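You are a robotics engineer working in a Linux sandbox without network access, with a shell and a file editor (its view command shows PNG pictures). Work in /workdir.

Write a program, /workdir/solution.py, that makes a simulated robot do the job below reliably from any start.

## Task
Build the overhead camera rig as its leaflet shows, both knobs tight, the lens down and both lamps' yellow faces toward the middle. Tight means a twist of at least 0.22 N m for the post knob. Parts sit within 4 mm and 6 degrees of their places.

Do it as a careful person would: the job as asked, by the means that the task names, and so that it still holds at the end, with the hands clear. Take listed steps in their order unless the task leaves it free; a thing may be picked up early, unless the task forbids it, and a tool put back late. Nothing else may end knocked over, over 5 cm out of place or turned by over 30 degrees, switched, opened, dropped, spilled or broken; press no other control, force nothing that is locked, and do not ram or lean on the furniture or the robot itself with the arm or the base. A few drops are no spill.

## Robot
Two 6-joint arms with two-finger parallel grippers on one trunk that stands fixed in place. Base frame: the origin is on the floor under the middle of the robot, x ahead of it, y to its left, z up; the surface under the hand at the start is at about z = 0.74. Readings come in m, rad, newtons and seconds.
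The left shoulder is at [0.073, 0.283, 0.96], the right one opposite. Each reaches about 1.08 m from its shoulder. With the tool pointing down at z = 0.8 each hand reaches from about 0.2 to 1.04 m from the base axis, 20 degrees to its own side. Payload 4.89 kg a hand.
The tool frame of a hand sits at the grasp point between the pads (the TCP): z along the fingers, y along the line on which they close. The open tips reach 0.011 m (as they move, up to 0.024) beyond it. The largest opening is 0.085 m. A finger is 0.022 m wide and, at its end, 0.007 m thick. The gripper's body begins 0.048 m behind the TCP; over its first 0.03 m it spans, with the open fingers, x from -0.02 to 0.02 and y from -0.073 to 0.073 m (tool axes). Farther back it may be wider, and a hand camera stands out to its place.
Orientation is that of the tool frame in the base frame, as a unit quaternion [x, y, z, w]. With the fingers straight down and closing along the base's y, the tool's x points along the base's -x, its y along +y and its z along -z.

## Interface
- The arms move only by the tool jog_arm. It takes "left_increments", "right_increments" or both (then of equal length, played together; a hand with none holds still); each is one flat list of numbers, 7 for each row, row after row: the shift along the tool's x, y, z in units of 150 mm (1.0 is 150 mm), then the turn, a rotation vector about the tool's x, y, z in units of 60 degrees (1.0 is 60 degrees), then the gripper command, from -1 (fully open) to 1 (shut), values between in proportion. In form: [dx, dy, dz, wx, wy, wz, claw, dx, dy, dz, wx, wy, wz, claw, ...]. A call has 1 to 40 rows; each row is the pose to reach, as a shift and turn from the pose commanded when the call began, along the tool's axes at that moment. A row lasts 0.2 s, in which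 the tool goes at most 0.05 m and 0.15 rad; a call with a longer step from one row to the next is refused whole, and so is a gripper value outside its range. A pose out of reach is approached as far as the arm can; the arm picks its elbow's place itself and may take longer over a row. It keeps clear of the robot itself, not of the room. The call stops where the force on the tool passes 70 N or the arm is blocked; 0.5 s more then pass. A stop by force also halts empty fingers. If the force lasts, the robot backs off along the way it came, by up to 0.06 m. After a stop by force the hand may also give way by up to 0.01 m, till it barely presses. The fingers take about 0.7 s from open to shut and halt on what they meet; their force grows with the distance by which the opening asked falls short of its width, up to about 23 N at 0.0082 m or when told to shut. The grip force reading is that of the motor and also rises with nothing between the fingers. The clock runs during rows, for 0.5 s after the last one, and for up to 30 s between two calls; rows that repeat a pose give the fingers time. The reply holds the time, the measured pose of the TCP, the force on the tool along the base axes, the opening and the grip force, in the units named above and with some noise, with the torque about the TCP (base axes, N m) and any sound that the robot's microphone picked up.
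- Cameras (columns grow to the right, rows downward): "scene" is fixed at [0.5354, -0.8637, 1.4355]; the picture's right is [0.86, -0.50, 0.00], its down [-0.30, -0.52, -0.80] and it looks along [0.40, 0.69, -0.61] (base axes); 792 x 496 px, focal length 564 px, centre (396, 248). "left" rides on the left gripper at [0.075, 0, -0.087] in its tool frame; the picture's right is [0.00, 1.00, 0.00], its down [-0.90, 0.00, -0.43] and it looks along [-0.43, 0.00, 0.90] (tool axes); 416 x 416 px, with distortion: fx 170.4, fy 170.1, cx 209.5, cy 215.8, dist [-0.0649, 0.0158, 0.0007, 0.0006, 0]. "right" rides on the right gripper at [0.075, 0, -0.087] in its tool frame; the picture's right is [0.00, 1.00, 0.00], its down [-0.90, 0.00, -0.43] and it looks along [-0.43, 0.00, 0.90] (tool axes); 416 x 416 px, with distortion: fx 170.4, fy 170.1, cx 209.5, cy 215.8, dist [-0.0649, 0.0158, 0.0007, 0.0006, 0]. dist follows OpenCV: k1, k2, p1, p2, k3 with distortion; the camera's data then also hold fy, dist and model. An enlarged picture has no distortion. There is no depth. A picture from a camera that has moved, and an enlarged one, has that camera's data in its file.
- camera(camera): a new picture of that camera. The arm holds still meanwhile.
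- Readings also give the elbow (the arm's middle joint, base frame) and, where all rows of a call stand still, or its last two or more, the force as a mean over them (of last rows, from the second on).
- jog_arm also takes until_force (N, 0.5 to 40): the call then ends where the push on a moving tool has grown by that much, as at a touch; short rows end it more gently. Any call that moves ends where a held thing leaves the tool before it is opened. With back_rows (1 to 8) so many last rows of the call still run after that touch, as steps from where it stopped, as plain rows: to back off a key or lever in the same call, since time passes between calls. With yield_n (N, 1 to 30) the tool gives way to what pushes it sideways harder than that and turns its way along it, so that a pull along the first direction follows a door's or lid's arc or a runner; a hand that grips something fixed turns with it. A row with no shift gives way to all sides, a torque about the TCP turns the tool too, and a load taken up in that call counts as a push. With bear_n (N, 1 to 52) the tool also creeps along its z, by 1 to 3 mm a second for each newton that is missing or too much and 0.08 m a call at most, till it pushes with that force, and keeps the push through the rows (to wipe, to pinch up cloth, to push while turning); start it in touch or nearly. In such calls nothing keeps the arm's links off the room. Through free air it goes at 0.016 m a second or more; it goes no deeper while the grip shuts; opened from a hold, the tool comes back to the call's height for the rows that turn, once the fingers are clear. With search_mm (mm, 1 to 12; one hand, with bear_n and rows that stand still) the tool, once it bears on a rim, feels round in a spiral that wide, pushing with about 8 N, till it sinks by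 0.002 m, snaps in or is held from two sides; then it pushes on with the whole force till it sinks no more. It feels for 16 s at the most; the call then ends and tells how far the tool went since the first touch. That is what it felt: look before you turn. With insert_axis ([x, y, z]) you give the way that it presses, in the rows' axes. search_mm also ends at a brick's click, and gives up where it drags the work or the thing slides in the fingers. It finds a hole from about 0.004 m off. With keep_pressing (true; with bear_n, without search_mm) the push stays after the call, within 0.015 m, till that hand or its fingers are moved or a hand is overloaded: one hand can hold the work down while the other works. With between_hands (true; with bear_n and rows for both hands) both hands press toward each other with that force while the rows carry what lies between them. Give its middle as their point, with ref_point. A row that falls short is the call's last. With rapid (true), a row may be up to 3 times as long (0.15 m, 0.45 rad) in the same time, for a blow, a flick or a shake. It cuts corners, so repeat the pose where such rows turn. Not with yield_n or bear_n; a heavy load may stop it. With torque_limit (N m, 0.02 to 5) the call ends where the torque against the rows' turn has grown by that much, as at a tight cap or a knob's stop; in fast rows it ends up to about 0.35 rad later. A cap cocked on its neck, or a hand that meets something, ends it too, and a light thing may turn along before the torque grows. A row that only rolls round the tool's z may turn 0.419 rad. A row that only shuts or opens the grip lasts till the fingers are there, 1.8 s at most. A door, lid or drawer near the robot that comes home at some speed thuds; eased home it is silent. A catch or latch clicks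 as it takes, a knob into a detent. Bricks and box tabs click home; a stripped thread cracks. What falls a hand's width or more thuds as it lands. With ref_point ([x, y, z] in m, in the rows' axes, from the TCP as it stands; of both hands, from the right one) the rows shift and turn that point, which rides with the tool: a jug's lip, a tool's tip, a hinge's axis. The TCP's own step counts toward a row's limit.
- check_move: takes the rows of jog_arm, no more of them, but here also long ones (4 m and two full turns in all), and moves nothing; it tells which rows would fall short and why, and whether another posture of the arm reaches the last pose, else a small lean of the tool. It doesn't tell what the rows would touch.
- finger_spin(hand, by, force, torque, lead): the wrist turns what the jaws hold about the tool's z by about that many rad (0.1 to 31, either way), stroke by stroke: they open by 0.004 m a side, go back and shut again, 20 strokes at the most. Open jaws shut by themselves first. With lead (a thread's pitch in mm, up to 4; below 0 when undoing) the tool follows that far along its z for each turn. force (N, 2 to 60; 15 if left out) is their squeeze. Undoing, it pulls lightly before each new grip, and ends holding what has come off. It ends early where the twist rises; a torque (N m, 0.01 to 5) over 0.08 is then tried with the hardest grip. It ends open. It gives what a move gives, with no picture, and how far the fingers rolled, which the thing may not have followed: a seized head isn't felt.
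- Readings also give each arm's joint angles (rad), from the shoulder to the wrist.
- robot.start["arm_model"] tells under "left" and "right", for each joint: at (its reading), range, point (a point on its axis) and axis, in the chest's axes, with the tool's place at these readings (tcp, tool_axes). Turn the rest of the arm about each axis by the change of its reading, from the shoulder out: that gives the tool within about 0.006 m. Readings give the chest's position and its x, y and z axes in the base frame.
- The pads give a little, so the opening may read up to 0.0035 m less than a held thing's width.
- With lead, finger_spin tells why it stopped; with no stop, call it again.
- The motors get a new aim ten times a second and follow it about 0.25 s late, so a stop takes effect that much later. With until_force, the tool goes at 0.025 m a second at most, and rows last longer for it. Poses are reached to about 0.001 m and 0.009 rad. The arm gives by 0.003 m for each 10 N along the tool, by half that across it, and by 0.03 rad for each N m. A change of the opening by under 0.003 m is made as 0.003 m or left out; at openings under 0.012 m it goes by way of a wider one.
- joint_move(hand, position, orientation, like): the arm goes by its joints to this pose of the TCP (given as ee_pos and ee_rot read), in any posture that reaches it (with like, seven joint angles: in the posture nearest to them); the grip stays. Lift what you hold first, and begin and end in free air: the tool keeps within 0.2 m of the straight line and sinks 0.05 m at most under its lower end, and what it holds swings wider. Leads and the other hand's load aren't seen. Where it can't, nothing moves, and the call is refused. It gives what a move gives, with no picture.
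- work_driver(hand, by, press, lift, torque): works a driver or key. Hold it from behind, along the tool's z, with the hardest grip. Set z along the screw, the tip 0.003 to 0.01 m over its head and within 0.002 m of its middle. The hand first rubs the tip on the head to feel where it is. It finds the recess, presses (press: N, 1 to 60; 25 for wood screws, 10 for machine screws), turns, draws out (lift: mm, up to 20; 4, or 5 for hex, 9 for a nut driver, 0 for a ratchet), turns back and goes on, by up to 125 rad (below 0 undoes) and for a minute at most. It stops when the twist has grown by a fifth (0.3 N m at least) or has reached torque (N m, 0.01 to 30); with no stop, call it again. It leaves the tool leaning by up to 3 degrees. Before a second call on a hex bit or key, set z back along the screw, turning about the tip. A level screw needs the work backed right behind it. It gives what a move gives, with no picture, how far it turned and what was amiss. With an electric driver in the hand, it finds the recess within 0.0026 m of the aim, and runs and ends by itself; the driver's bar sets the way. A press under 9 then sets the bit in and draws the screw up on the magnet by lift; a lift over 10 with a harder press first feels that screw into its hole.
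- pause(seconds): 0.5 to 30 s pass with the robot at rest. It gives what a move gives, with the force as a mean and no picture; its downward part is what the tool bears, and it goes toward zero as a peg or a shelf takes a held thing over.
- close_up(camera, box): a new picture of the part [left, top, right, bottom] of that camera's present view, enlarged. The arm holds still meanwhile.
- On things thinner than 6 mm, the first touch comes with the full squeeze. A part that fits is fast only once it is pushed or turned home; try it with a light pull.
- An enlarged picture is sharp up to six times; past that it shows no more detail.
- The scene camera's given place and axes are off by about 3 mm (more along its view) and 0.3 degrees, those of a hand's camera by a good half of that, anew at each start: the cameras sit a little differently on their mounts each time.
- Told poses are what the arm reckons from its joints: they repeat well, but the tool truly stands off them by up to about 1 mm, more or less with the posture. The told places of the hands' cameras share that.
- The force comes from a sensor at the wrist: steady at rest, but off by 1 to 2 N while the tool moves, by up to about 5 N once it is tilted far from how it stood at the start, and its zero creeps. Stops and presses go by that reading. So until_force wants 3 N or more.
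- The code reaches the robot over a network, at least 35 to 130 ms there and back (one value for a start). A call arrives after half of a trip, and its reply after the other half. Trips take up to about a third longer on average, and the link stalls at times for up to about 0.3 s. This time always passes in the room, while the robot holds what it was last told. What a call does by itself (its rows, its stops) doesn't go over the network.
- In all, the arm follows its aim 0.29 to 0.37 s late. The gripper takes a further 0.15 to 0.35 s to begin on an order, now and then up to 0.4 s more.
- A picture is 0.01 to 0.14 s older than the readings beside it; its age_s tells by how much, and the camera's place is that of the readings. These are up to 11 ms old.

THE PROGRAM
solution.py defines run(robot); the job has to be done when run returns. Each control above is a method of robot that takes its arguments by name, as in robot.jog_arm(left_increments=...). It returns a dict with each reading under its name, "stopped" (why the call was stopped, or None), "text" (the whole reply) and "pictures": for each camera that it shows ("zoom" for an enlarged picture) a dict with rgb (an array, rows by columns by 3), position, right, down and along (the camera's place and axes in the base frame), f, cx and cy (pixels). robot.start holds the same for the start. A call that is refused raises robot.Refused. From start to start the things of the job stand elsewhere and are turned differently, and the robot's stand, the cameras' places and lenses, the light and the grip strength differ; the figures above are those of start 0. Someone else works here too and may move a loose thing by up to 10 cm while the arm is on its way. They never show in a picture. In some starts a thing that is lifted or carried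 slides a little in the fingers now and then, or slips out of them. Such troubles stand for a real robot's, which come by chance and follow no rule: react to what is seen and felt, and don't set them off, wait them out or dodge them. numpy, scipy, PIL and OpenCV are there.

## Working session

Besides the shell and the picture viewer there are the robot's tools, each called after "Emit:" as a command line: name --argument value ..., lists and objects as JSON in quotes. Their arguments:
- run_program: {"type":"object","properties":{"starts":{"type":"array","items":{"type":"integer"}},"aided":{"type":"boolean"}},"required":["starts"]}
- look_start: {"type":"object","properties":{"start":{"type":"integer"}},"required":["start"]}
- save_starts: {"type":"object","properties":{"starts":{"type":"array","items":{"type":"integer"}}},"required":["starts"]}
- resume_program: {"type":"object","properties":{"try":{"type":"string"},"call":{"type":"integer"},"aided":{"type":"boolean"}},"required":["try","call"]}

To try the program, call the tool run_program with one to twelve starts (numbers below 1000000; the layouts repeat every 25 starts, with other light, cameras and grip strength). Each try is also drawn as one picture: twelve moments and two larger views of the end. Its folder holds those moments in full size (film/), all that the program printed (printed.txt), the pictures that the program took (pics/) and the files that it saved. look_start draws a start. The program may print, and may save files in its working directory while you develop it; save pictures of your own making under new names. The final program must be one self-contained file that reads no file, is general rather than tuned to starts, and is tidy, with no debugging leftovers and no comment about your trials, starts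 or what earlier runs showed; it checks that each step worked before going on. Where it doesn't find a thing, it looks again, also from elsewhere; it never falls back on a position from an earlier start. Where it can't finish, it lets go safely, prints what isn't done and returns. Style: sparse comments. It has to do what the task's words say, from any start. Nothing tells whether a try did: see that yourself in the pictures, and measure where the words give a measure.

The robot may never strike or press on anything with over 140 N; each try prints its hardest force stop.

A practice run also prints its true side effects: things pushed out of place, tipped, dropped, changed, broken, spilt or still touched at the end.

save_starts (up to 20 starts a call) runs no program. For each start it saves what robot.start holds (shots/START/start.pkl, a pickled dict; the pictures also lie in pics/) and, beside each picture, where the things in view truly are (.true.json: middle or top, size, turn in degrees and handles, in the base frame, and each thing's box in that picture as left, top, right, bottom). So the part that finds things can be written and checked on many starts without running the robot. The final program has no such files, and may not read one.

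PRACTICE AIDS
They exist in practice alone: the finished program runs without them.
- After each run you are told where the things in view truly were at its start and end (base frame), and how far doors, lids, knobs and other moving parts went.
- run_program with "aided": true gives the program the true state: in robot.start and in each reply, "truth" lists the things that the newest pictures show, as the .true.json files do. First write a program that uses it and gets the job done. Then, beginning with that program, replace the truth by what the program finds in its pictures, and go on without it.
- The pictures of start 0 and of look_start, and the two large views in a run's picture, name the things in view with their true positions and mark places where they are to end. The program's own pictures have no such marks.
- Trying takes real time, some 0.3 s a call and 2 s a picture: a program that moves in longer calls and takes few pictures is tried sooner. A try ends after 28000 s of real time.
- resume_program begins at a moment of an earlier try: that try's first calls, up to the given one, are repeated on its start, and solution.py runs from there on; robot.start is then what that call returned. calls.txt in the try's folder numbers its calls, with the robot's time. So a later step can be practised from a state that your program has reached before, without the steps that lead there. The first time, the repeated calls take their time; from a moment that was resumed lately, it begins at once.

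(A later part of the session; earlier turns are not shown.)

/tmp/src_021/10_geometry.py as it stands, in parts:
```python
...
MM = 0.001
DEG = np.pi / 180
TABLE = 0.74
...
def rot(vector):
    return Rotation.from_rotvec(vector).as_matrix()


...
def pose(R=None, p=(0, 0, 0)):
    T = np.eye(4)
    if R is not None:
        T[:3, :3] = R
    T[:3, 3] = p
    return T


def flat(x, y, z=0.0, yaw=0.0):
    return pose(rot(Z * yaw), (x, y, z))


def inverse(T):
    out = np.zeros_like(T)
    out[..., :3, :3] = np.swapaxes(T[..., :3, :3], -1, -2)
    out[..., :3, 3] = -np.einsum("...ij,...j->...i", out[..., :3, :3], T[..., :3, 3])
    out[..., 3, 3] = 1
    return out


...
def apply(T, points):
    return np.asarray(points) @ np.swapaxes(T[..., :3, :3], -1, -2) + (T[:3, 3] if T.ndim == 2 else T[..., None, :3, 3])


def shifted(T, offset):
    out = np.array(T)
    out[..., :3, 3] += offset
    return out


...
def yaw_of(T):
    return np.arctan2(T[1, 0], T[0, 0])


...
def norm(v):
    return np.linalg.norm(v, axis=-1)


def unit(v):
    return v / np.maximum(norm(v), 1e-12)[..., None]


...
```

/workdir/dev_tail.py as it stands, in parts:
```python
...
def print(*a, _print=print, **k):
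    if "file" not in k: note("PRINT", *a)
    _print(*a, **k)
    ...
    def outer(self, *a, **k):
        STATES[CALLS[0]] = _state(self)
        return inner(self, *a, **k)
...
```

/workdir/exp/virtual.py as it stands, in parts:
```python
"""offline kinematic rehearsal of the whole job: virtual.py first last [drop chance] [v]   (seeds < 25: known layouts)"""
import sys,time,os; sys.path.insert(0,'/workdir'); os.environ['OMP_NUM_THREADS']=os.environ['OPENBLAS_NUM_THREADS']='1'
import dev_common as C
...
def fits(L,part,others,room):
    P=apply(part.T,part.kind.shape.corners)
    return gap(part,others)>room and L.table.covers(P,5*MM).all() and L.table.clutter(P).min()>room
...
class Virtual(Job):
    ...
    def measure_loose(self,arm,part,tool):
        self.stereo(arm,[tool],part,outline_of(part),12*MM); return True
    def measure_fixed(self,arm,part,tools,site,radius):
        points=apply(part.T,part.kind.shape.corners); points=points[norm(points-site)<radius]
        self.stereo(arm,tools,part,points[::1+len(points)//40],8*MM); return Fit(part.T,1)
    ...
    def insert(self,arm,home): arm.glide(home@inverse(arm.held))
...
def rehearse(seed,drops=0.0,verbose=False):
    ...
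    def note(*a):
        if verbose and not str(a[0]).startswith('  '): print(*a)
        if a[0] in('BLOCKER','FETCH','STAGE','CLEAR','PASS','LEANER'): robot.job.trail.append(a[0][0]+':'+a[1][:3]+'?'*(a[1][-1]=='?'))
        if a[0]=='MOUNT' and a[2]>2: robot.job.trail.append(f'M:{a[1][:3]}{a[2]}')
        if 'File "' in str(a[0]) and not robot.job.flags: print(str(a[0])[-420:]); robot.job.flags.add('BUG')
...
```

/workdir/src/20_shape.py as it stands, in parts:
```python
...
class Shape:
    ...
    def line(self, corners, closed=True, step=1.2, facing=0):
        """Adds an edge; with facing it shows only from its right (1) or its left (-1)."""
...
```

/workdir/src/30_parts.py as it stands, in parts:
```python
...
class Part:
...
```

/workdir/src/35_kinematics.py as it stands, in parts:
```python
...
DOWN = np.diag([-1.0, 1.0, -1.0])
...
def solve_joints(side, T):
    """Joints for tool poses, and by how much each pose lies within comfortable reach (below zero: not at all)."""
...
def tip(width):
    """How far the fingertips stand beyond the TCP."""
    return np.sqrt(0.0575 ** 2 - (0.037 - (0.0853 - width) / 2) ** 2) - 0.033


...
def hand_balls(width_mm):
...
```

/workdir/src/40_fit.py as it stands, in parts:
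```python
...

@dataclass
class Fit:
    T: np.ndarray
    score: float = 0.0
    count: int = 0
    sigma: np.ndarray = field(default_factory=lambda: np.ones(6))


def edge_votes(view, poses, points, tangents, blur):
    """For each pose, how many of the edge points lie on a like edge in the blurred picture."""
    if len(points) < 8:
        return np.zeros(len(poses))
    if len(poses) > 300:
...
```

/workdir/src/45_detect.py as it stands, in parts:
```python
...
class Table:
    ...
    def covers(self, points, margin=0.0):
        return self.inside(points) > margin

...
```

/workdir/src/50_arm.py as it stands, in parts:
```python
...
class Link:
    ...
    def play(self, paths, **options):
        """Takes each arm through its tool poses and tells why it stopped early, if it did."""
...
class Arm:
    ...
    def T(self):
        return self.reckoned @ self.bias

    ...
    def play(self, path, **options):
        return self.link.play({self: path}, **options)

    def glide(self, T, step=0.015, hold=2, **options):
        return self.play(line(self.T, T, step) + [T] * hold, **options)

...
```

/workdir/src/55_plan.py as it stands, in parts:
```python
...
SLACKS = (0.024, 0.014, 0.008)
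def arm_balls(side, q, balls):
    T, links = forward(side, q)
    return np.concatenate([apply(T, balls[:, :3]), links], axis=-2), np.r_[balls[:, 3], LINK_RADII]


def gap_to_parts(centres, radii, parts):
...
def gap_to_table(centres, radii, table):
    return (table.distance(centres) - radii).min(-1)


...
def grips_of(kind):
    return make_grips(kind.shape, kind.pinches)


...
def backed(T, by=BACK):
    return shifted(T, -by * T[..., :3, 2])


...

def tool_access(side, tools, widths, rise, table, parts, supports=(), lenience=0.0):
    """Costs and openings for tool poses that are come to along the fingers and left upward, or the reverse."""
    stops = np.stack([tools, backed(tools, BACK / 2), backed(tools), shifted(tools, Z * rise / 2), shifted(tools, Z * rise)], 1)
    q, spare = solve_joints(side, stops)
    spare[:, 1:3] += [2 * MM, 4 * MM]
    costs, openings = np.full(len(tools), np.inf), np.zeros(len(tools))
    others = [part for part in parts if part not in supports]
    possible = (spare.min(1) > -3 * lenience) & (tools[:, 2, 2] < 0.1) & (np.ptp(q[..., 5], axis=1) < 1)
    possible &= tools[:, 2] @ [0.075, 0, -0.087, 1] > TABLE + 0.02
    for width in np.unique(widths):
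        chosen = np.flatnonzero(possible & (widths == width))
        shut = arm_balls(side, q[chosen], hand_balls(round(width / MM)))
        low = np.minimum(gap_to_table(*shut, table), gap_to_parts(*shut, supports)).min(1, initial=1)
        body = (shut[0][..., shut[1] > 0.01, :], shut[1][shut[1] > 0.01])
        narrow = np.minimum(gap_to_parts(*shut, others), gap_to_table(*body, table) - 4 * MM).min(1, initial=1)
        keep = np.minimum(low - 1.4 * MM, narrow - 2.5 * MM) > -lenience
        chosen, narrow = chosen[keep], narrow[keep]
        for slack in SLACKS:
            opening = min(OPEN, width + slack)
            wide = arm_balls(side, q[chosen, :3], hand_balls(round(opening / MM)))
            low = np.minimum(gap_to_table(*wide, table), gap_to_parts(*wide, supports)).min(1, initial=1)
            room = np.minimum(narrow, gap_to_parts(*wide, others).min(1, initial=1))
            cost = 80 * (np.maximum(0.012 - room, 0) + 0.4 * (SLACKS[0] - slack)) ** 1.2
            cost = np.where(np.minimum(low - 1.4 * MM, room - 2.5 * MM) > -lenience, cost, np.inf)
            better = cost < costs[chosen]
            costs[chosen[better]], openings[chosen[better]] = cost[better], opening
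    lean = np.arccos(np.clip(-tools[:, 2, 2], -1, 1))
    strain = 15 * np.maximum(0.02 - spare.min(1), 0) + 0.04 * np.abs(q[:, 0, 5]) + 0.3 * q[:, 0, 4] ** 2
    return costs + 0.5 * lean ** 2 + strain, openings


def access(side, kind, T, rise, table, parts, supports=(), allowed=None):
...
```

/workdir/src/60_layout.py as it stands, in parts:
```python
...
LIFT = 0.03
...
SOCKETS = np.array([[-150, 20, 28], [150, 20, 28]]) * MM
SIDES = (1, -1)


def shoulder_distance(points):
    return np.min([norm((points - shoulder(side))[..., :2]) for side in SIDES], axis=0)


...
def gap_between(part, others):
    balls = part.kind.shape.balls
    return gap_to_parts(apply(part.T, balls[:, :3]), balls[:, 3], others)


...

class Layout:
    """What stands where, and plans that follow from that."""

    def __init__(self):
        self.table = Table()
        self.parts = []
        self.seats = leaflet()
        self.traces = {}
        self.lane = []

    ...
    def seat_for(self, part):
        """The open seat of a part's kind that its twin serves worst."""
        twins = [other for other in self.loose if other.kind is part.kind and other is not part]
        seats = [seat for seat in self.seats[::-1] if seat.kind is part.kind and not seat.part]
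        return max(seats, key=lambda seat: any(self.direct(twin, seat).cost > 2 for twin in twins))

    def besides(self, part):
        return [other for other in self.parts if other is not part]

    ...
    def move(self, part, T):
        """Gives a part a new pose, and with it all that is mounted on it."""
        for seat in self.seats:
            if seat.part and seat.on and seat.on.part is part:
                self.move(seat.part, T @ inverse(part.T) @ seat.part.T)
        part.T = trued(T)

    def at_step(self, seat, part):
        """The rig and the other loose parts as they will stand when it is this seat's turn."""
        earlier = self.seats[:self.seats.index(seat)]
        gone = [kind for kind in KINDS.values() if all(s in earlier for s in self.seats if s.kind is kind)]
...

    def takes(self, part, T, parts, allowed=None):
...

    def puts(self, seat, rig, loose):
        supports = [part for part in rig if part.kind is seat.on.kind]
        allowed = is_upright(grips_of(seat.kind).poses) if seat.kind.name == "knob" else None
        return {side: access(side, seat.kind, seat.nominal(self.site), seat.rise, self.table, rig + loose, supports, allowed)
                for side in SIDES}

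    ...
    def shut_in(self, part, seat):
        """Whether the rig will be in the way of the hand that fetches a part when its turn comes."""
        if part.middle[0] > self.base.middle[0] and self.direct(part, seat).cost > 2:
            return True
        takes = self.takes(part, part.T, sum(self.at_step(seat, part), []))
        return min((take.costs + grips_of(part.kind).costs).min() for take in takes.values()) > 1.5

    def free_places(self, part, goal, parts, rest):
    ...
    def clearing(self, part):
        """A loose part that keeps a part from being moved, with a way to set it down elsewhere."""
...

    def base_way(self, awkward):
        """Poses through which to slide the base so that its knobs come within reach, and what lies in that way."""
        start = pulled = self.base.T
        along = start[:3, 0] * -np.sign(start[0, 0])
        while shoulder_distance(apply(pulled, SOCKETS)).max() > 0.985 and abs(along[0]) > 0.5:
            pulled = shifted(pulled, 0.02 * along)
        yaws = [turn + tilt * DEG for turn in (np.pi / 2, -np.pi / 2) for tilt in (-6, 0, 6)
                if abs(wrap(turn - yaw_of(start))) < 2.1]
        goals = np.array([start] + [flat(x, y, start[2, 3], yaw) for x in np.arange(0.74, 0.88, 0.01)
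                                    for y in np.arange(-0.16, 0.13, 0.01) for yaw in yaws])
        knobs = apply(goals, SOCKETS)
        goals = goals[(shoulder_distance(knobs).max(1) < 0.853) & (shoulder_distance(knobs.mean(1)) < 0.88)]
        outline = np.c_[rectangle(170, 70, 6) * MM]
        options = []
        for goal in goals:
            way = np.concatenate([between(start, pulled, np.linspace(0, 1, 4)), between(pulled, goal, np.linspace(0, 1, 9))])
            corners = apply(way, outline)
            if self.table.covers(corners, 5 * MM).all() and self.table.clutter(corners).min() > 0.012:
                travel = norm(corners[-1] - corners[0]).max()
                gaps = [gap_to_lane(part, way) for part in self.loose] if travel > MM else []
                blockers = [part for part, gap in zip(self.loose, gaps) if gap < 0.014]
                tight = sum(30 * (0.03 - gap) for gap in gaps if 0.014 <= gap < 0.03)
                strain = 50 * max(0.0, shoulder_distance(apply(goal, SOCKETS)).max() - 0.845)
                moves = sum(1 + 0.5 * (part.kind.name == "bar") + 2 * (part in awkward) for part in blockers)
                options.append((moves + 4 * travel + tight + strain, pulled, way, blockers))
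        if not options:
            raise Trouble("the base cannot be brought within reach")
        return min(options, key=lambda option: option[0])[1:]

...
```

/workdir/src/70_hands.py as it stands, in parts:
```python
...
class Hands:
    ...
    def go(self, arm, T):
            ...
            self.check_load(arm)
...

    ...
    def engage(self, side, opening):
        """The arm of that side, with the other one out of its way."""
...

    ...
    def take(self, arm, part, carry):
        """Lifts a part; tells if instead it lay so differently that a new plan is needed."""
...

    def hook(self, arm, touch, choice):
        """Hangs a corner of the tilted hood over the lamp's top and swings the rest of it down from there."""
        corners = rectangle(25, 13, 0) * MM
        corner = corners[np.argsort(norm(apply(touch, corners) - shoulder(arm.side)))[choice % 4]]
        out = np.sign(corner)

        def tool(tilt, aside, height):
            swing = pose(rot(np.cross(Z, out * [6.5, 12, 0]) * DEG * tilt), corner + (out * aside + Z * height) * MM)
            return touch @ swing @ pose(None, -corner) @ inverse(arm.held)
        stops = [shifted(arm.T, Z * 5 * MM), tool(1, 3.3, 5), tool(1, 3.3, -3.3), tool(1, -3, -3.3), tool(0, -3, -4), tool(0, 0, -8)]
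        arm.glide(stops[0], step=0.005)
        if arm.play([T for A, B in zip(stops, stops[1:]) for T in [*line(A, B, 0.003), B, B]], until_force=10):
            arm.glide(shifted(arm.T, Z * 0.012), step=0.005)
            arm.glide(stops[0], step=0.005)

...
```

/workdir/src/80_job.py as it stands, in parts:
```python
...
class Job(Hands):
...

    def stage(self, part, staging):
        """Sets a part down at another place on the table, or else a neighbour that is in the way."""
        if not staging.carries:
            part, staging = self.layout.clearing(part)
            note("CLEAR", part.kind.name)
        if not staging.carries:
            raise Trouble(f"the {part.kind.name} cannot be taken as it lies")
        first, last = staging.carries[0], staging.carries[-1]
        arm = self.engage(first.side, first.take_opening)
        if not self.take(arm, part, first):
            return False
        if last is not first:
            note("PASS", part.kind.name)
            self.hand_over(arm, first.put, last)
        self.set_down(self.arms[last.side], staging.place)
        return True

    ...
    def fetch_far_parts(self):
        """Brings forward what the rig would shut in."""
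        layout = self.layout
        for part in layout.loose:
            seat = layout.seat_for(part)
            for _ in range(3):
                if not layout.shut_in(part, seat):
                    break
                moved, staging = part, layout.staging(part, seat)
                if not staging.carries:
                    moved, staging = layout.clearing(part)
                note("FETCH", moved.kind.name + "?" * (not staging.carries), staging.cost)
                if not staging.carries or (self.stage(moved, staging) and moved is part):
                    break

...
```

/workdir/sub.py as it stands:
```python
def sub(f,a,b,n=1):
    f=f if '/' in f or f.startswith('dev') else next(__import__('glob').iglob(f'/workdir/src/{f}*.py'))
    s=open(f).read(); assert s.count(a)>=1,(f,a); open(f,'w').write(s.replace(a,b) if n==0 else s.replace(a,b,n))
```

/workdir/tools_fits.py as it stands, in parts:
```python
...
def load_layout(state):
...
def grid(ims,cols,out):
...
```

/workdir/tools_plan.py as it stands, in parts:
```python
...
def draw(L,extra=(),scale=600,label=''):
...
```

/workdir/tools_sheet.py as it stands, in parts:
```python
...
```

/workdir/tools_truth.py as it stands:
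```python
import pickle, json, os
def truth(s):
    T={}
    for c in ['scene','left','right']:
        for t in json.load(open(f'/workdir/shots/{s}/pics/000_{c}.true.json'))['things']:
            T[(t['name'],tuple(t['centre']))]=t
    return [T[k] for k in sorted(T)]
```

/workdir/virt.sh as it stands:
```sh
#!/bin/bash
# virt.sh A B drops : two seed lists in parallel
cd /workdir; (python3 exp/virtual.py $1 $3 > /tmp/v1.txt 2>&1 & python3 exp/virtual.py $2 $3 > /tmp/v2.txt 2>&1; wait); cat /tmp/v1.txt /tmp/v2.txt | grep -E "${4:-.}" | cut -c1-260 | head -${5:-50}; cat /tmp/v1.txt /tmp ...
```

```bash
cd /workdir; cat > /tmp/ed.py <<'EOF'
import sys; sys.path.insert(0,'/workdir')
from sub import sub
sub('60','''        takes = self.takes(part, part.T, sum(self.at_step(seat, part), []))
        return min((take.costs + grips_of(part.kind).costs).min() for take in takes.values()) > 1.5
''','''        return not self.handy(part, part.T, sum(self.at_step(seat, part), []))
''')
sub('60','''    def puts(self, seat, rig, loose):''','''    def handy(self, part, T, parts):
        return min((take.costs + grips_of(part.kind).costs).min() for take in self.takes(part, T, parts).values()) < 1.5

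    def puts(self, seat, rig, loose):''')
sub('60','''    def base_way(self, awkward):''','''    def turns_to_take(self, part, pivot, sense):
        """The steps by which a part has to swing about a pivot before it can be taken, if the way is free."""
        others, swings = self.besides(part), []
        for angle in np.arange(1, 11) * sense * 11 * DEG:
            swings.append(flat(*pivot, angle) @ flat(*-pivot))
            there = Part(part.kind, swings[-1] @ part.T)
            if gap_between(there, others) < min(4 * MM, gap_between(part, others)) or not self.table.covers(there.middle[None], 0.025)[0]:
                break
            if self.handy(part, there.T, others):
                return swings
        return []

    def nudge(self, part):
        """The best push with shut fingers on an end of a part that turns it toward where it can be taken."""
        core, balls, best = part.kind.shape.core, hand_balls(0), Nudge()
        middle = apply(part.T, core.middle)
        across, along = sorted((part.T[:3, :3] * core.half).T * [1, 1, 0], key=norm)[1:]
        for end, sense in itertools.product((along, -along), (1, -1)):
            swings = self.turns_to_take(part, middle - 0.2 * end, sense)
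            if not swings:
                continue
            way, swing = sense * np.cross(Z, unit(end)), swings[:2][-1]
            starts = shifted(PUSHERS, middle + end - unit(end) * 0.011 - way * (norm(across) + 0.02) - tip(0) * PUSHERS[:, :3, 2])
            lowest = apply(starts, balls[balls[:, 3] < 0.005, :3])[..., 2].min(1) - 3.5 * MM
            starts[:, 2, 3] += max(middle[2] - 6 * MM, TABLE + 3 * MM) - lowest
            gaps = gap_to_parts(apply(starts, balls[:, :3]), balls[:, 3], [part])
            touches = shifted(starts, np.outer(gaps, way))
            for side in SIDES:
                costs = 0.5 * len(swings) + sum(tool_access(side, tools, np.zeros(len(tools)), 0.0, self.table, parts, slacks=[0])[0]
                                                for tools, parts in ((starts, self.parts), (swing @ touches, self.besides(part))))
                k = np.argmin(costs - 30 * gaps)
                best = min(best, Nudge(costs[k], side, starts[k], touches[k], swing), key=lambda nudge: nudge.cost)
        return best

    def base_way(self, awkward):''')
sub('60','''class Layout:
    """What''','''@dataclass
class Nudge:
    """The tool comes to the start, goes on till it touches a part, and makes the swing with that."""
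    cost: float = np.inf
    side: int = 0
    start: np.ndarray = None
    touch: np.ndarray = None
    swing: np.ndarray = None


class Layout:
    """What''')
sub('60','''SIDES = (1, -1)
''','''SIDES = (1, -1)
PUSHERS = np.array([pose(rot(heading * DEG * Z) @ rot(-pitch * DEG * Y) @ DOWN @ rot(roll * DEG * Z))
                    for heading in range(-45, 46, 15) for pitch in (20, 35, 50, 60, 70) for roll in range(-150, 151, 30)])
''')
sub('55','supports=(), lenience=0.0):','supports=(), lenience=0.0, slacks=SLACKS):')
sub('55','''        for slack in SLACKS:
            opening''','''        for slack in slacks:
            opening''')
sub('55','0.4 * (SLACKS[0] - slack))','0.4 * (slacks[0] - slack))')
sub('70','''    def hook(self, arm, touch, choice):''','''    def push_round(self, part):
        """Turns a part that no grip reaches, push by push, till one does; tells whether that came about."""
        for pushes in range(10):
            if self.layout.handy(part, part.T, self.layout.besides(part)):
                return pushes > 0
            nudge, before = self.layout.nudge(part), part.T
            if not np.isfinite(nudge.cost):
                break
            note("NUDGE", part.kind.name, round(nudge.cost, 2), nudge.side, nudge.start[:3, 3] * 1000, nudge.start[:3, 2], round(yaw_of(nudge.swing) / DEG))
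            arm = self.engage(nudge.side, 0.0)
            if self.measure_loose(arm, part, nudge.start):
                start, touch, end = part.T @ inverse(before) @ np.array([nudge.start, nudge.touch, nudge.swing @ nudge.touch])
                self.go(arm, backed(start))
                stopped = arm.play([*line(arm.T, start, 0.005), *line(start, touch, 0.003), *line(touch, end, 0.003), end], until_force=6)
                note("  pushed", stopped, arm.force)
                self.layout.move(part, part.T if stopped else end @ inverse(touch) @ part.T)
                arm.glide(backed(arm.T @ inverse(touch) @ start, 0.02), step=0.005)
                self.measure_loose(arm, part, arm.T)
        return False

    def hook(self, arm, touch, choice):''')
sub('80','''    def stage(self, part, staging):
        """Sets a part down at another place on the table, or else a neighbour that is in the way."""
        if not staging.carries:
            part, staging = self.layout.clearing(part)
            note("CLEAR", part.kind.name)
''','''    def way_out(self, part):
        """For a part that cannot be moved: a neighbour to move first, or else the part once it is pushed round."""
        moved, staging = self.layout.clearing(part)
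        if not staging.carries and self.push_round(part):
            staging = self.layout.staging(part, self.layout.seat_for(part))
        return moved, staging

    def stage(self, part, staging):
        """Sets a part down at another place on the table, or else a neighbour that is in the way."""
        if not staging.carries:
            part, staging = self.way_out(part)
            note("CLEAR", part.kind.name)
''')
sub('80','moved, staging = layout.clearing(part)','moved, staging = self.way_out(part)')
s=open('/workdir/exp/virtual.py').read()
s=s.replace("def measure_fixed(self,arm,part,tools,site,radius):","def measure_fixed(self,arm,part,tools,site,radius,doubt=False):").replace("'PASS','LEANER')","'PASS','LEANER','NUDGE')")
open('/workdir/exp/virtual.py','w').write(s)
EOF
python3 /tmp/ed.py; cat src/10_geometry.py | grep -A7 "^def shifted\|^def flat\|^def pose" | cut -c1-150
cat > /tmp/k.py <<'EOF'
import sys; sys.path.insert(0,'/workdir')
from tools_plan import *
K=pickle.load(open('/workdir/scenes/known.pkl','rb'))
print(list(K), K[0].keys())
for n in range(12,22):
    D=pickle.load(open(f'/workdir/runs/032_start{n}/fits.pkl','rb'))
    st=[s for k,s in sorted(D['states'].items()) if s['parts'] and len(s['parts'])==15]
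    K[n]=st[0]; print(n,st[0].keys() if n==12 else '')
pickle.dump(K,open('/workdir/scenes/known.pkl','wb'))
EOF
python3 /tmp/k.py; timeout 500 python3 exp/virtual.py 12, 0 v 2>&1 | cut -c1-200 | head -50
```

```text
def pose(R=None, p=(0, 0, 0)):
    T = np.eye(4)
    if R is not None:
        T[:3, :3] = R
    T[:3, 3] = p
    return T


def flat(x, y, z=0.0, yaw=0.0):
    return pose(rot(Z * yaw), (x, y, z))


def inverse(T):
    out = np.zeros_like(T)
    out[..., :3, :3] = np.swapaxes(T[..., :3, :3], -1, -2)
    out[..., :3, 3] = -np.einsum("...ij,...j->...i", out[..., :3, :3], T[..., :3, 3])
--
def shifted(T, offset):
    out = np.array(T)
    out[..., :3, 3] += offset
    return out


def twist(six):
    six = np.asarray(six, float)
[0, 1, 2, 3, 4, 5, 6, 7, 8, 9, 10, 11, 22, 23, 24] dict_keys(['parts', 'table', 'seats', 'arms'])
12 dict_keys(['parts', 'table', 'seats', 'arms'])
13 
14 
15 
16 
17 
18 
19 
20 
21 
BLOCKER bar 0.9210300173056671
NUDGE camera 3.41 -1 [1061.48 -321.6   795.09] [ 0.66  0.38 -0.64] -22
NUDGE camera 2.67 -1 [1082.95 -308.5   795.09] [ 0.66  0.38 -0.64] -22
FETCH camera? inf
FETCH knob 0.5678838366166603
MOUNT dish 0.25 -1 lean [26, 26] t 173.40000000000003
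MOUNT lamp 0.01 -1 lean [0, 0] t 210.5
MOUNT lamp 0.11 1 lean [0, 0] t 246.99999999999997
MOUNT hood 0.17 1 lean [20, 20] t 293.99999999999983
MOUNT hood 0.06 1 lean [0, 0] t 327.89999999999964
FETCH camera? inf
MOUNT post 1.43 1 lean [20, 70] t 362.99999999999943
MOUNT post 1.09 1 lean [20, 70] t 405.0999999999993
MOUNT bar 0.09 -1 lean [0, 0] t 442.99999999999915
MOUNT knob 0.17 -1 lean [0, 0] t 485.39999999999907
MOUNT knob 0.16 -1 lean [0, 0] t 522.899999999999
MOUNT cradle 0.11 -1 lean [0, 0] t 557.599999999999
STAGE camera inf
CLEAR camera
Trouble: the camera cannot be taken as it lies
STAGE camera inf
CLEAR camera
Trouble: the camera cannot be taken as it lies
STAGE camera inf
CLEAR camera
Trouble: the camera cannot be taken as it lies
STAGE camera inf
CLEAR camera
Trouble: the camera cannot be taken as it lies
STAGE camera inf
CLEAR camera
Trouble: the camera cannot be taken as it lies
STAGE camera inf
CLEAR camera
Trouble: the camera cannot be taken as it lies
Not done: camera, microphone, windscreen
12 FAIL 47s B:bar N:camx2 F:cam? F:kno F:cam? S:cam C:cam [camera cannot be taken as it lies]
```

```bash
cd /workdir; cat > /tmp/far.py <<'EOF'
import sys; sys.path.insert(0,'/workdir')
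from tools_plan import *
import dev_common as C
K=pickle.load(open('/workdir/scenes/known.pkl','rb'))
L=load_layout(K[12]); cam=next(p for p in L.parts if p.kind.name=='camera')
print([(p.kind.name,round(gap_between(cam,[p])*1000)) for p in L.besides(cam) if gap_between(cam,[p])<0.059])
ims=[]
for k in range(5):
    core=cam.kind.shape.core; middle=apply(cam.T,core.middle)
    across, along = sorted((cam.T[:3, :3] * core.half).T * [1, 1, 0], key=norm)[1:]
    print(k,np.round(middle,3),round(yaw_of(cam.T)/DEG),L.handy(cam,cam.T,L.besides(cam)),L.handy(cam,cam.T,[]),[(np.round(end[:2],3),sense,len(L.turns_to_take(cam,middle-.2*end,sense))) for end,sense in itertools.product((along,-along),(1,-1))])
    n=L.nudge(cam); ims.append(draw(L,scale=450))
    print('   ',n.cost,n.side)
    if not np.isfinite(n.cost): break
    L.move(cam,n.swing@cam.T)
grid(ims,2,'/tmp/o.png')
EOF
python3 /tmp/far.py 2>&1 | cut -c1-300
```

```text
[('dish', 40)]
0 [ 1.12 -0.35  0.78] 86 False False [(array([0.  , 0.05]), 1, 6), (array([0.  , 0.05]), -1, 5), (array([-0.  , -0.05]), 1, 7), (array([-0.  , -0.05]), -1, 5)]
    3.4094577645460804 -1
1 [ 1.13 -0.35  0.78] 64 False False [(array([0.02, 0.04]), 1, 8), (array([0.02, 0.04]), -1, 3), (array([-0.02, -0.04]), 1, 10), (array([-0.02, -0.04]), -1, 3)]
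    2.6671495794385374 -1
2 [ 1.13 -0.35  0.78] 42 False False [(array([0.04, 0.03]), 1, 10), (array([0.04, 0.03]), -1, 1), (array([-0.04, -0.03]), 1, 0), (array([-0.04, -0.03]), -1, 1)]
    inf 0
```

```bash
cd /workdir; cat >> /tmp/far.py <<'EOF'
part=cam; balls=hand_balls(0)
for end,sense in ((-along,-1),(along,-1)) if along[0]>0 else ((along,-1),(-along,-1)):
    way=sense*np.cross(Z,unit(end)); swing=L.turns_to_take(cam,middle-.2*end,sense)[0]
    starts = shifted(PUSHERS, middle + end - unit(end) * 0.011 - way * (norm(across) + 0.02) - tip(0) * PUSHERS[:, :3, 2])
    lowest = apply(starts, balls[balls[:, 3] < 0.005, :3])[..., 2].min(1) - 3.5 * MM
    starts[:, 2, 3] += max(middle[2] - 6 * MM, TABLE + 3 * MM) - lowest
    q,spare=solve_joints(-1,starts); A=arm_balls(-1,q,balls)
    g=np.stack([spare,gap_to_table(*A,L.table),gap_to_parts(*A,[cam]),gap_to_parts(*A,L.besides(cam))],1)*1000
    k=np.argsort(-np.minimum(g[:,0]+5,g[:,1:].min(1)))[:6]
    print(end,way); print(np.c_[g[k].round(),np.array(list(itertools.product(range(-45,46,15),(20,35,50,60,70),range(-150,151,30))))[k]])
EOF
python3 /tmp/far.py 2>&1 | tail -14| cut -c1-300
```

```text
[-0.03 -0.03  0.  ] [-0.67  0.75 -0.  ]
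[[  -0.   31.    1.    6.   15.   50.   90.]
 [  -0.   31.    1.    6.   15.   50.  -90.]
 [   0.   32.   -0.    9.   15.   50. -120.]
 [   0.   32.   -0.    9.   15.   50.   60.]
 [   0.   32.   -1.   15.   15.   50.    0.]
 [   0.   32.   -2.   15.   15.   50.  -30.]]
[ 0.03  0.03 -0.  ] [ 0.67 -0.75 -0.  ]
[[   6.   32.   10.   22.   15.   50.   60.]
 [   6.   32.   10.   22.   15.   50. -120.]
 [   5.   32.   13.   16.    0.   50.  150.]
 [   5.   32.   11.   16.    0.   50.   30.]
 [   5.   32.   11.   16.    0.   50. -150.]
 [   5.   32.   13.   16.    0.   50.  -30.]]
```

View /tmp/o.png

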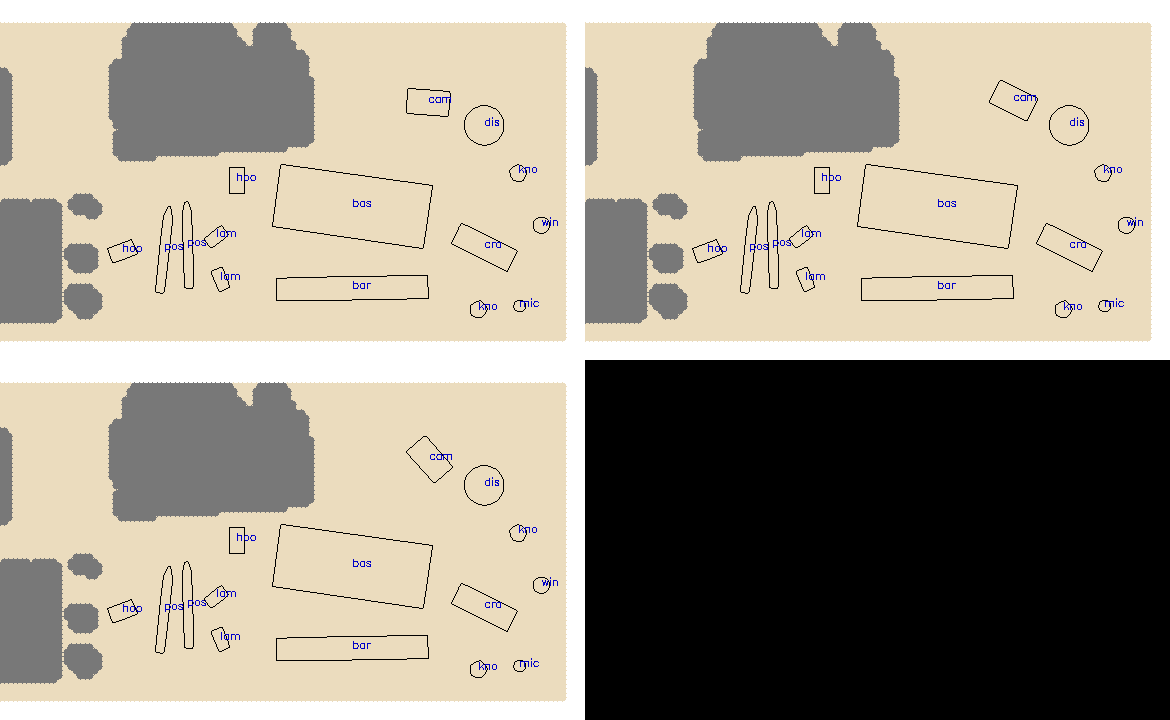

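```bash
cd /workdir; cat > /tmp/ed.py <<'EOF'
import sys; sys.path.insert(0,'/workdir')
from sub import sub
sub('60','''            starts = shifted(PUSHERS, middle + end - unit(end) * 0.011 - way * (norm(across) + 0.02) - tip(0) * PUSHERS[:, :3, 2])
            lowest = apply(starts, balls[balls[:, 3] < 0.005, :3])[..., 2].min(1) - 3.5 * MM
            starts[:, 2, 3] += max(middle[2] - 6 * MM, TABLE + 3 * MM) - lowest
            gaps = gap_to_parts(apply(starts, balls[:, :3]), balls[:, 3], [part])
            touches = shifted(starts, np.outer(gaps, way))
            for side in SIDES:
                costs = 0.5 * len(swings) + sum(tool_access(side, tools, np.zeros(len(tools)), 0.0, self.table, parts, slacks=[0])[0]
                                                for tools, parts in ((starts, self.parts), (swing @ touches, self.besides(part))))
                k = np.argmin(costs - 30 * gaps)
                best = min(best, Nudge(costs[k], side, starts[k], touches[k], swing), key=lambda nudge: nudge.cost)
''','''            spot = middle + end - 0.011 * unit(end) - norm(across) * way
            touches = shifted(PUSHERS, spot - 0.03 * way - tip(0) * PUSHERS[:, :3, 2])
            lowest = apply(touches, tips)[..., 2].min(1) - 3.5 * MM
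            touches[:, 2, 3] += max(middle[2] - 6 * MM, TABLE + 3 * MM) - lowest
            for _ in range(4):
                touches = shifted(touches, np.outer(gap_to_parts(apply(touches, balls[:, :3]), balls[:, 3], [part]), way))
            short = ((spot - apply(touches, tips)) @ way).min(1)
            touches, short = touches[short < 0.018], short[short < 0.018]
            starts = shifted(touches, -0.01 * way)
            for side in SIDES if len(touches) else ():
                costs = 0.5 * len(swings) + 30 * short
                for tools, parts in ((starts, self.parts), (swing @ touches, self.besides(part))):
                    costs += tool_access(side, tools, np.zeros(len(tools)), 0.0, self.table, parts, slacks=[0])[0]
                k = costs.argmin()
                best = min(best, Nudge(costs[k], side, starts[k], touches[k], swing), key=lambda nudge: nudge.cost)
''')
sub('60','''        middle = apply(part.T, core.middle)
''','''        middle, tips = apply(part.T, core.middle), balls[balls[:, 3] < 0.005, :3]
''')
sub('60','''for heading in range(-45, 46, 15) for pitch in (20, 35, 50, 60, 70) for roll in range(-150, 151, 30)])''','''for heading in range(-50, 51, 10) for pitch in (20, 40, 50, 58, 66) for roll in range(-150, 151, 30)])''')
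EOF
python3 /tmp/ed.py
cat > /tmp/far.py <<'EOF'
import sys; sys.path.insert(0,'/workdir')
from tools_plan import *
K=pickle.load(open('/workdir/scenes/known.pkl','rb'))
for dx,dy,turn in [(0,0,0),(.015,0,0),(.03,0,0),(0,0,20),(0,0,-20),(0,.1,0),(0,-.03,0),(-.03,0,0),(0,.2,10)]:
    L=load_layout(K[12]); cam=next(p for p in L.parts if p.kind.name=='camera')
    cam.T=shifted(flat(*cam.middle,turn*DEG)@flat(*-cam.middle)@cam.T,(dx,dy,0)); out=[]; t=time.time()
    for k in range(8):
        if L.handy(cam,cam.T,L.besides(cam)): out.append('HANDY'); break
        n=L.nudge(cam)
        if not np.isfinite(n.cost): out.append('stuck'); break
        L.move(cam,n.swing@cam.T); out.append(f'{n.cost:.1f}:{yaw_of(cam.T)/DEG:.0f}@{shoulder_distance(cam.middle):.3f}')
    print(dx,dy,turn,*out,f'{time.time()-t:.1f}s')
EOF
python3 /tmp/far.py 2>&1 | cut -c1-300
```

```text
0 0 0 3.4:64@1.068 2.8:42@1.071 stuck 2.3s
0.015 0 0 4.7:64@1.083 stuck 1.5s
0.03 0 0 stuck 0.7s
0 0 20 3.4:128@1.068 5.7:106@1.071 4.1:128@1.075 stuck 3.1s
0 0 -20 2.7:44@1.068 stuck 1.3s
0 0.1 0 4.2:64@1.079 stuck 1.5s
0 -0.03 0 3.4:64@1.067 2.8:42@1.070 stuck 2.2s
-0.03 0 0 2.7:64@1.038 1.8:42@1.041 HANDY 1.8s
0 0.2 10 stuck 0.7s
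```

```bash
cd /workdir; cat > /tmp/ed.py <<'EOF'
import sys; sys.path.insert(0,'/workdir')
from sub import sub
sub('60','''        return not self.handy(part, part.T, sum(self.at_step(seat, part), []))''','''        return self.effort(part, part.T, sum(self.at_step(seat, part), [])) > 1.5''')
sub('60','''    def handy(self, part, T, parts):
        return min((take.costs + grips_of(part.kind).costs).min() for take in self.takes(part, T, parts).values()) < 1.5
''','''    def effort(self, part, T, parts):
        return min((take.costs + grips_of(part.kind).costs).min() for take in self.takes(part, T, parts).values())
''')
sub('60','if self.handy(part, there.T, others):','if self.effort(part, there.T, others) < EASY:')
sub('70','''            if self.layout.handy(part, part.T, self.layout.besides(part)):
                return pushes > 0
            nudge, before = self.layout.nudge(part), part.T
            if not np.isfinite(nudge.cost):
                break
''','''            nudge, before = self.layout.nudge(part), part.T
            if not np.isfinite(nudge.cost):
                break
''')
sub('70','''till one does; tells whether that came about."""''','''till one does; tells whether it has pushed."""''')
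sub('70','''                self.measure_loose(arm, part, arm.T)
        return False''','''                self.measure_loose(arm, part, arm.T)
        return pushes > 0''')
sub('60','''        for end, sense in itertools.product((along, -along), (1, -1)):
            swings''','''        if self.effort(part, part.T, self.besides(part)) < EASY:
            return best
        for end, sense in itertools.product((along, -along), (1, -1)):
            swings''')
sub('60','''            way, swing = sense * np.cross(Z, unit(end)), swings[:2][-1]
''','''            way = sense * np.cross(Z, unit(end))
''')
sub('60','''            for side in SIDES if len(touches) else ():
                costs = 0.5 * len(swings) + 30 * short
                for tools, parts in ((starts, self.parts), (swing @ touches, self.besides(part))):
                    costs += tool_access(side, tools, np.zeros(len(tools)), 0.0, self.table, parts, slacks=[0])[0]
''','''            for side, (done, swing) in itertools.product(SIDES, enumerate(swings[:2])):
                costs = len(swings) - done + np.where(short < 0.018, 30 * short, np.inf)
                for tools, parts in ((starts, self.parts), (swing @ touches, self.besides(part))):
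                    costs += 0.3 * tool_access(side, tools, np.zeros(len(tools)), 0.0, self.table, parts, stretch=STRETCH, slacks=[0])[0]
''')
sub('60','''            touches, short = touches[short < 0.018], short[short < 0.018]
''','')
sub('60','''SAG = 4 * MM
''','''SAG = 4 * MM
STRETCH = 8 * MM
EASY = 2.2
''')
sub('60','''        return {side: access(side, part.kind, T, LIFT, self.table, parts,
''','''        return {side: access(side, part.kind, T, LIFT, self.table, parts, stretch=STRETCH,
''')
sub('55','supports=(), lenience=0.0, slacks=SLACKS):','supports=(), lenience=0.0, stretch=0.0, slacks=SLACKS):')
sub('55','possible = (spare.min(1) > -3 * lenience) & (tools[:, 2, 2] < 0.1) & (np.ptp(q[..., 5], axis=1) < 1)','''possible = (spare.min(1) > -3 * lenience - stretch) & (spare[:, 2] > -3 * lenience)
    possible &= (tools[:, 2, 2] < 0.1) & (np.ptp(q[..., 5], axis=1) < 1)''')
sub('55','''    return costs + 0.5 * lean ** 2 + strain, openings''','''    overreach = np.where(spare.min(1) < -3 * lenience, 2 - 200 * spare.min(1), 0)
    return costs + 0.5 * lean ** 2 + strain + overreach, openings''')
sub('55','supports=(), allowed=None):','supports=(), allowed=None, stretch=0.0):')
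sub('55','rise, table, parts, supports))\n    best','rise, table, parts, supports, stretch=stretch))\n    best')
sub('30','for x in (0, -26, 26)]','for x in (0, -26, 26, -35, 35)]')
EOF
python3 /tmp/ed.py
cat > /tmp/far.py <<'EOF'
import sys; sys.path.insert(0,'/workdir')
from tools_plan import *
K=pickle.load(open('/workdir/scenes/known.pkl','rb'))
for dx,dy,turn in [(0,0,0),(.01,0,0),(.02,0,0),(.03,0,0),(0,0,20),(0,0,-20),(0,.1,0),(0,-.03,0),(-.03,0,0),(0,.2,10)]:
    L=load_layout(K[12]); cam=next(p for p in L.parts if p.kind.name=='camera')
    cam.T=shifted(flat(*cam.middle,turn*DEG)@flat(*-cam.middle)@cam.T,(dx,dy,0)); out=[]; t=time.time()
    for k in range(8):
        n=L.nudge(cam)
        if not np.isfinite(n.cost): out.append(f'effort {L.effort(cam,cam.T,L.besides(cam)):.1f}'); break
        L.move(cam,n.swing@cam.T); out.append(f'{n.cost:.1f}:{yaw_of(cam.T)/DEG:.0f}@{shoulder_distance(cam.middle):.3f}')
    print(dx,dy,turn,*out,f'{time.time()-t:.1f}s')
EOF
python3 /tmp/far.py 2>&1 | cut -c1-300
```

```text
0 0 0 4.4:64@1.068 2.5:42@1.071 2.7:31@1.070 effort 1.4 3.5s
0.01 0 0 4.4:64@1.078 3.5:53@1.080 effort inf 3.2s
0.02 0 0 5.5:64@1.088 9.3:86@1.092 6.4:64@1.095 effort inf 4.0s
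0.03 0 0 6.5:75@1.097 6.6:64@1.098 effort inf 2.9s
0 0 20 4.4:128@1.068 3.2:150@1.071 1.8:161@1.070 effort 1.4 3.2s
0 0 -20 2.4:44@1.068 2.4:33@1.069 effort 1.4 2.0s
0 0.1 0 4.4:64@1.079 4.4:53@1.081 effort inf 3.1s
0 -0.03 0 4.3:64@1.067 2.4:42@1.070 2.5:31@1.071 effort 1.5 3.1s
-0.03 0 0 2.3:64@1.038 1.3:53@1.040 effort 2.1 2.6s
0 0.2 10 7.5:85@1.098 effort inf 1.9s
```

```bash
cd /workdir; cat > /tmp/ed.py <<'EOF'
import sys; sys.path.insert(0,'/workdir')
from sub import sub
sub('60','''        across, along = sorted((part.T[:3, :3] * core.half).T * [1, 1, 0], key=norm)[1:]
''','''        halves = sorted((part.T[:3, :3] * core.half).T * [1, 1, 0], key=norm)[1:]
''')
sub('60','''        for end, sense in itertools.product((along, -along), (1, -1)):
            swings = self.turns_to_take(part, middle - 0.2 * end, sense)
''','''        for (along, across), end, sense in itertools.product((halves, halves[::-1]), (1, -1), (1, -1)):
            out, lever = end * unit(along), max(norm(along) - 9 * MM, 6 * MM)
            swings = self.turns_to_take(part, middle - out * (0.4 * norm(halves[1])) ** 2 / lever, sense)
''')
sub('60','''            way = sense * np.cross(Z, unit(end))
            spot = middle + end - 0.011 * unit(end) - norm(across) * way
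''','''            way = sense * np.cross(Z, out)
            spot = middle + lever * out - norm(across) * way
''')
EOF
python3 /tmp/ed.py; python3 /tmp/far.py 2>&1 | cut -c1-300
```

```text
0 0 0 4.3:64@1.067 2.3:42@1.072 1.3:31@1.075 effort 1.4 6.8s
0.01 0 0 4.3:64@1.077 2.3:42@1.082 1.3:31@1.085 effort 1.8 6.2s
0.02 0 0 5.4:64@1.087 3.3:42@1.092 1.3:20@1.098 effort 1.7 6.2s
0.03 0 0 6.5:75@1.097 9.4:97@1.100 9.1:108@1.102 effort inf 7.2s
0 0 20 4.3:128@1.068 2.3:150@1.073 1.3:161@1.076 effort 1.5 6.7s
0 0 -20 2.3:44@1.069 1.3:33@1.072 effort 1.5 4.7s
0 0.1 0 4.3:64@1.079 2.3:42@1.084 1.3:31@1.087 effort 1.6 5.9s
0 -0.03 0 4.3:64@1.067 2.5:42@1.070 1.3:31@1.072 effort 1.5 5.7s
-0.03 0 0 2.3:64@1.038 1.3:53@1.040 effort 2.1 5.1s
0 0.2 10 8.2:85@1.098 effort inf 3.5s
```

```bash
cd /workdir; time ./virt.sh 12,13,14,15,16,17,18,19,20,21,22,23,24, 0,1,2,3,4,5,6,7,8,9,10,11, 0
```

```text
12 ok 48s B:bar N:camx3 F:cam F:kno
13 ok 34s B:bar F:pos
14 ok 39s B:bar B:hoo F:kno F:lam
15 ok 30s S:kno
16 ok 43s B:bar F:kno F:pos
17 ok 40s B:bar F:cra F:kno
18 ok 46s B:bar F:kno F:pos
19 ok 47s B:barx2 C:lam B:bar F:kno F:pos
20 ok 37s F:cra F:kno F:pos
21 ok 38s B:bar F:kno
22 ok 32s S:kno
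23 ok 37s B:bar F:kno
24 ok 36s F:knox2
0 ok 41s B:barx2 C:cra B:bar F:knox2
1 ok 31s F:knox2 F:pos
2 ok 35s B:bar F:kno S:pos
3 ok 30s F:knox2
4 ok 36s B:bar F:cra F:kno F:pos
5 ok 35s S:kno
6 ok 35s F:kno
7 ok 37s F:cra F:kno F:pos
8 ok 32s F:kno
9 ok 46s B:bar F:knox2
10 ok 46s B:barx2 C:lam B:bar F:cra F:kno
11 ok 49s B:bar F:kno
25 ok 0 failed
real	8m27.845s
user	15m30.248s
sys	0m2.974s
```

```bash
cd /workdir; cat par.sh; cat dev_detect.py | cut -c1-220; grep -n -A22 "^def rated" src/45_detect.py | cut -c1-170; cat dev_tail.py | cut -c1-200 | head -60
```

```text
#!/bin/bash
export OMP_NUM_THREADS=1
python3 $1 0 1 2 3 4 5 > /tmp/a.txt 2>&1 & python3 $1 6 7 8 9 10 11 > /tmp/b.txt 2>&1; wait; cat /tmp/a.txt /tmp/b.txt
from dev_common import *
import time
P=pickle.load(open('true_poses.pkl','rb'))
for s in map(int,sys.argv[1:]):
    t0=time.time();V=load_survey(s)
    wanted=[k for k in KINDS.values() for _ in range(k.count)]
    table=Table();table.map_outline(V);found=detect(V,table,wanted,[]);table.map_clutter(V,found);out=[]
    for p in found:
        kind=p.kind
        d,T0=min(((norm(apply(T0,kind.middle)-p.middle),T0) for n,T0,_,_ in P[s] if n==kind.name),key=lambda r:r[0])
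        a=min(norm(rotvec((inverse(T0@S)@p.T)[:3,:3])) for S in kind.symmetries)
        out.append(f"{kind.name[:4]}{p.score:.2f}"+(f"!{d*1000:.0f}mm" if d>.003 else '')+(f"!{a/DEG:.0f}deg" if a>.06 and kind.turns!=ROUND else ''))
    print(s,f'{time.time()-t0:.0f}s',len(found),' '.join(out),round(table.front,2),round(table.back,2))
    H=(table.gaps<0).sum(2)
    im=np.dstack([np.where(H>0,60+H*5,0),table.covers(table.cells[:,:,0])*40,H*0]).astype(np.uint8)
    im=cv2.resize(im[::-1,::-1],None,fx=4,fy=4,interpolation=0)
    for p in found:
        for b in apply(p.T,p.kind.shape.balls[:,:3]): cv2.circle(im,(int((.675-b[1])*400),int((1.335-b[0])*400)),2,(100,200,255),-1)
    cv2.imwrite(f'pics/map{s}.png',im[...,::-1])
    pickle.dump(([(p.kind.name,p.T) for p in found],table.__dict__),open(f'/tmp/scene{s}.pkl','wb'))
147:def rated(kind, fit, views, others):
148-    T = right_way_round(kind, fit.T, views, others) if fit.score > 0.3 else fit.T
149-    if T is not fit.T:
150-        fit = refine_edges(kind.shape, T, views, pose(None, apply(T, kind.middle)), [0.5 * MM] * 3 + [0.002] * 3, others)
151-    fill, rim, marks = colour_match(kind, fit.T, views, others)
152-    return Part(kind, fit.T, fit.score * (fit.count > 20) * fill * rim * (1 + 0.3 * marks))
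153-
154-
155-def fit_resting(kind, T, views, others=(), span=6 * MM, flips=True, rise=0.7 * MM, tilt=1e-4):
156-    """Fits a part that lies on a level, either way round where that makes a difference; the better one first."""
157-    extent = T[:3, :3] * (kind.shape.bounds[1] - kind.middle)
158-    long = extent[:2, np.argmax(norm(extent[:2].T))]
159-    frame = flat(*apply(T, kind.middle), np.arctan2(long[1], long[0]))
160-    spun = kind.turns == ROUND and abs(T[2, 2]) > 0.9
161-    turn = 0 if spun else np.pi / 5 if kind.turns == 5 else min(1.5 * span / norm(long), 0.5)
162-    sigmas = [0.02, 0.02, rise, tilt, tilt, 1e-4 if spun else 0.5]
163-    starts = [T]
164-    if flips and (kind.turns == 1 or abs(T[2, 2]) < 0.9):
165-        starts.append(frame @ flat(0, 0, 0, np.pi) @ inverse(frame) @ T)
166-    found = []
167-    for start in starts:
168-        slim = kind.name in ("post", "bar")
169-        fit = fit_edges(kind.shape, start, views, frame, [0 if slim else span, span, 0, 0, 0, turn], sigmas, others)


# dev only
import pickle, resource, sys, time, traceback
np.set_printoptions(precision=1, suppress=True, linewidth=200)
LOG = []
CALLS = [0]
SHOTS = [0]
OUT = open("log.txt", "w")
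def note(*a):
    print(f"[{CALLS[0]}]", *[round(float(x), 4) if isinstance(x, float) else x for x in a], file=OUT, flush=True)
def print(*a, _print=print, **k):
    if "file" not in k: note("PRINT", *a)
    _print(*a, **k)
def step(frame, A, B):
    return untwist(inverse(frame) @ A @ inverse(B) @ frame) * 1000
_call = Link.call
def _logged(self, control, **kw):
    r = _call(self, control, **kw)
    CALLS[0] += 1
    low = r["text"].lower()
    if any(w in low for w in ("sound", "click", "thud", "crack", "heard", "microphone")): note("TEXT", [l for l in r["text"].split("\n") if not l.startswith(("left", "right", "chest", "t:"))])
    if r["stopped"] and "until_force" not in kw: note("STOP", control, r["stopped"])
    return r
Link.call = _logged
_picture = Arm.picture
def _pic(self, box):
    v = _picture(self, box); v.number = CALLS[0]; v.width = self.width * 1000; v.index = SHOTS[0]; SHOTS[0] += 1
    return v
Arm.picture = _pic
def _name(shape):
    return next((k.name for k in KINDS.values() if k.shape is shape), None)
VIEWS = {}
def _pack(v):
    if v.number not in VIEWS:
        VIEWS[v.number] = {k: x for k, x in v.__dict__.items() if k not in ("labels", "blinds", "rgb", "floor")}
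    return v.number
_fit = fit_edges
def fit_edges(shape, T, views, frame, spans, sigmas, others=()):
    fit = _fit(shape, T, views, frame, spans, sigmas, others)
    if len(views) <= 2 and _name(shape) and views and views[0].number > CALLS[0] - 8 and sys._getframe(2).f_code.co_name not in ("detect", "survey", "review"):
        LOG.append(dict(call=views[-1].number, kind=_name(shape), prior=T, frame=frame, spans=spans, sigmas=sigmas, fit=fit.T, score=fit.score,
                        others=[(_name(s), U) for s, U in others], why=sys._getframe(1).f_code.co_name, views=[_pack(v) for v in views]))
    return fit
STATES = {}
SURVEYS = []
def _state(job):
    L = job.layout
    return dict(parts=[(p.kind.name, p.T, p.score, p.askew) for p in L.parts], table=dict(L.table.__dict__, cells=None, gaps=L.table.gaps.astype(np.float16)),
                seats=[(s.kind.name, s.nominal(np.eye(4)), L.parts.index(s.part) if s.part in L.parts else None) for s in L.seats],
                arms={k: (a.mount, a.told_mount, a.wood, a.claw) for k, a in job.arms.items()})
def _checkpoint(name):
    inner = getattr(Job, name)
    def outer(self, *a, **k):
        STATES[CALLS[0]] = _state(self)
        return inner(self, *a, **k)
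    setattr(Job, name, outer)
for _n in ("mount", "stage", "survey"): _checkpoint(_n)
_table = Job.pictures_of_table
def _tab(self, *a):
```

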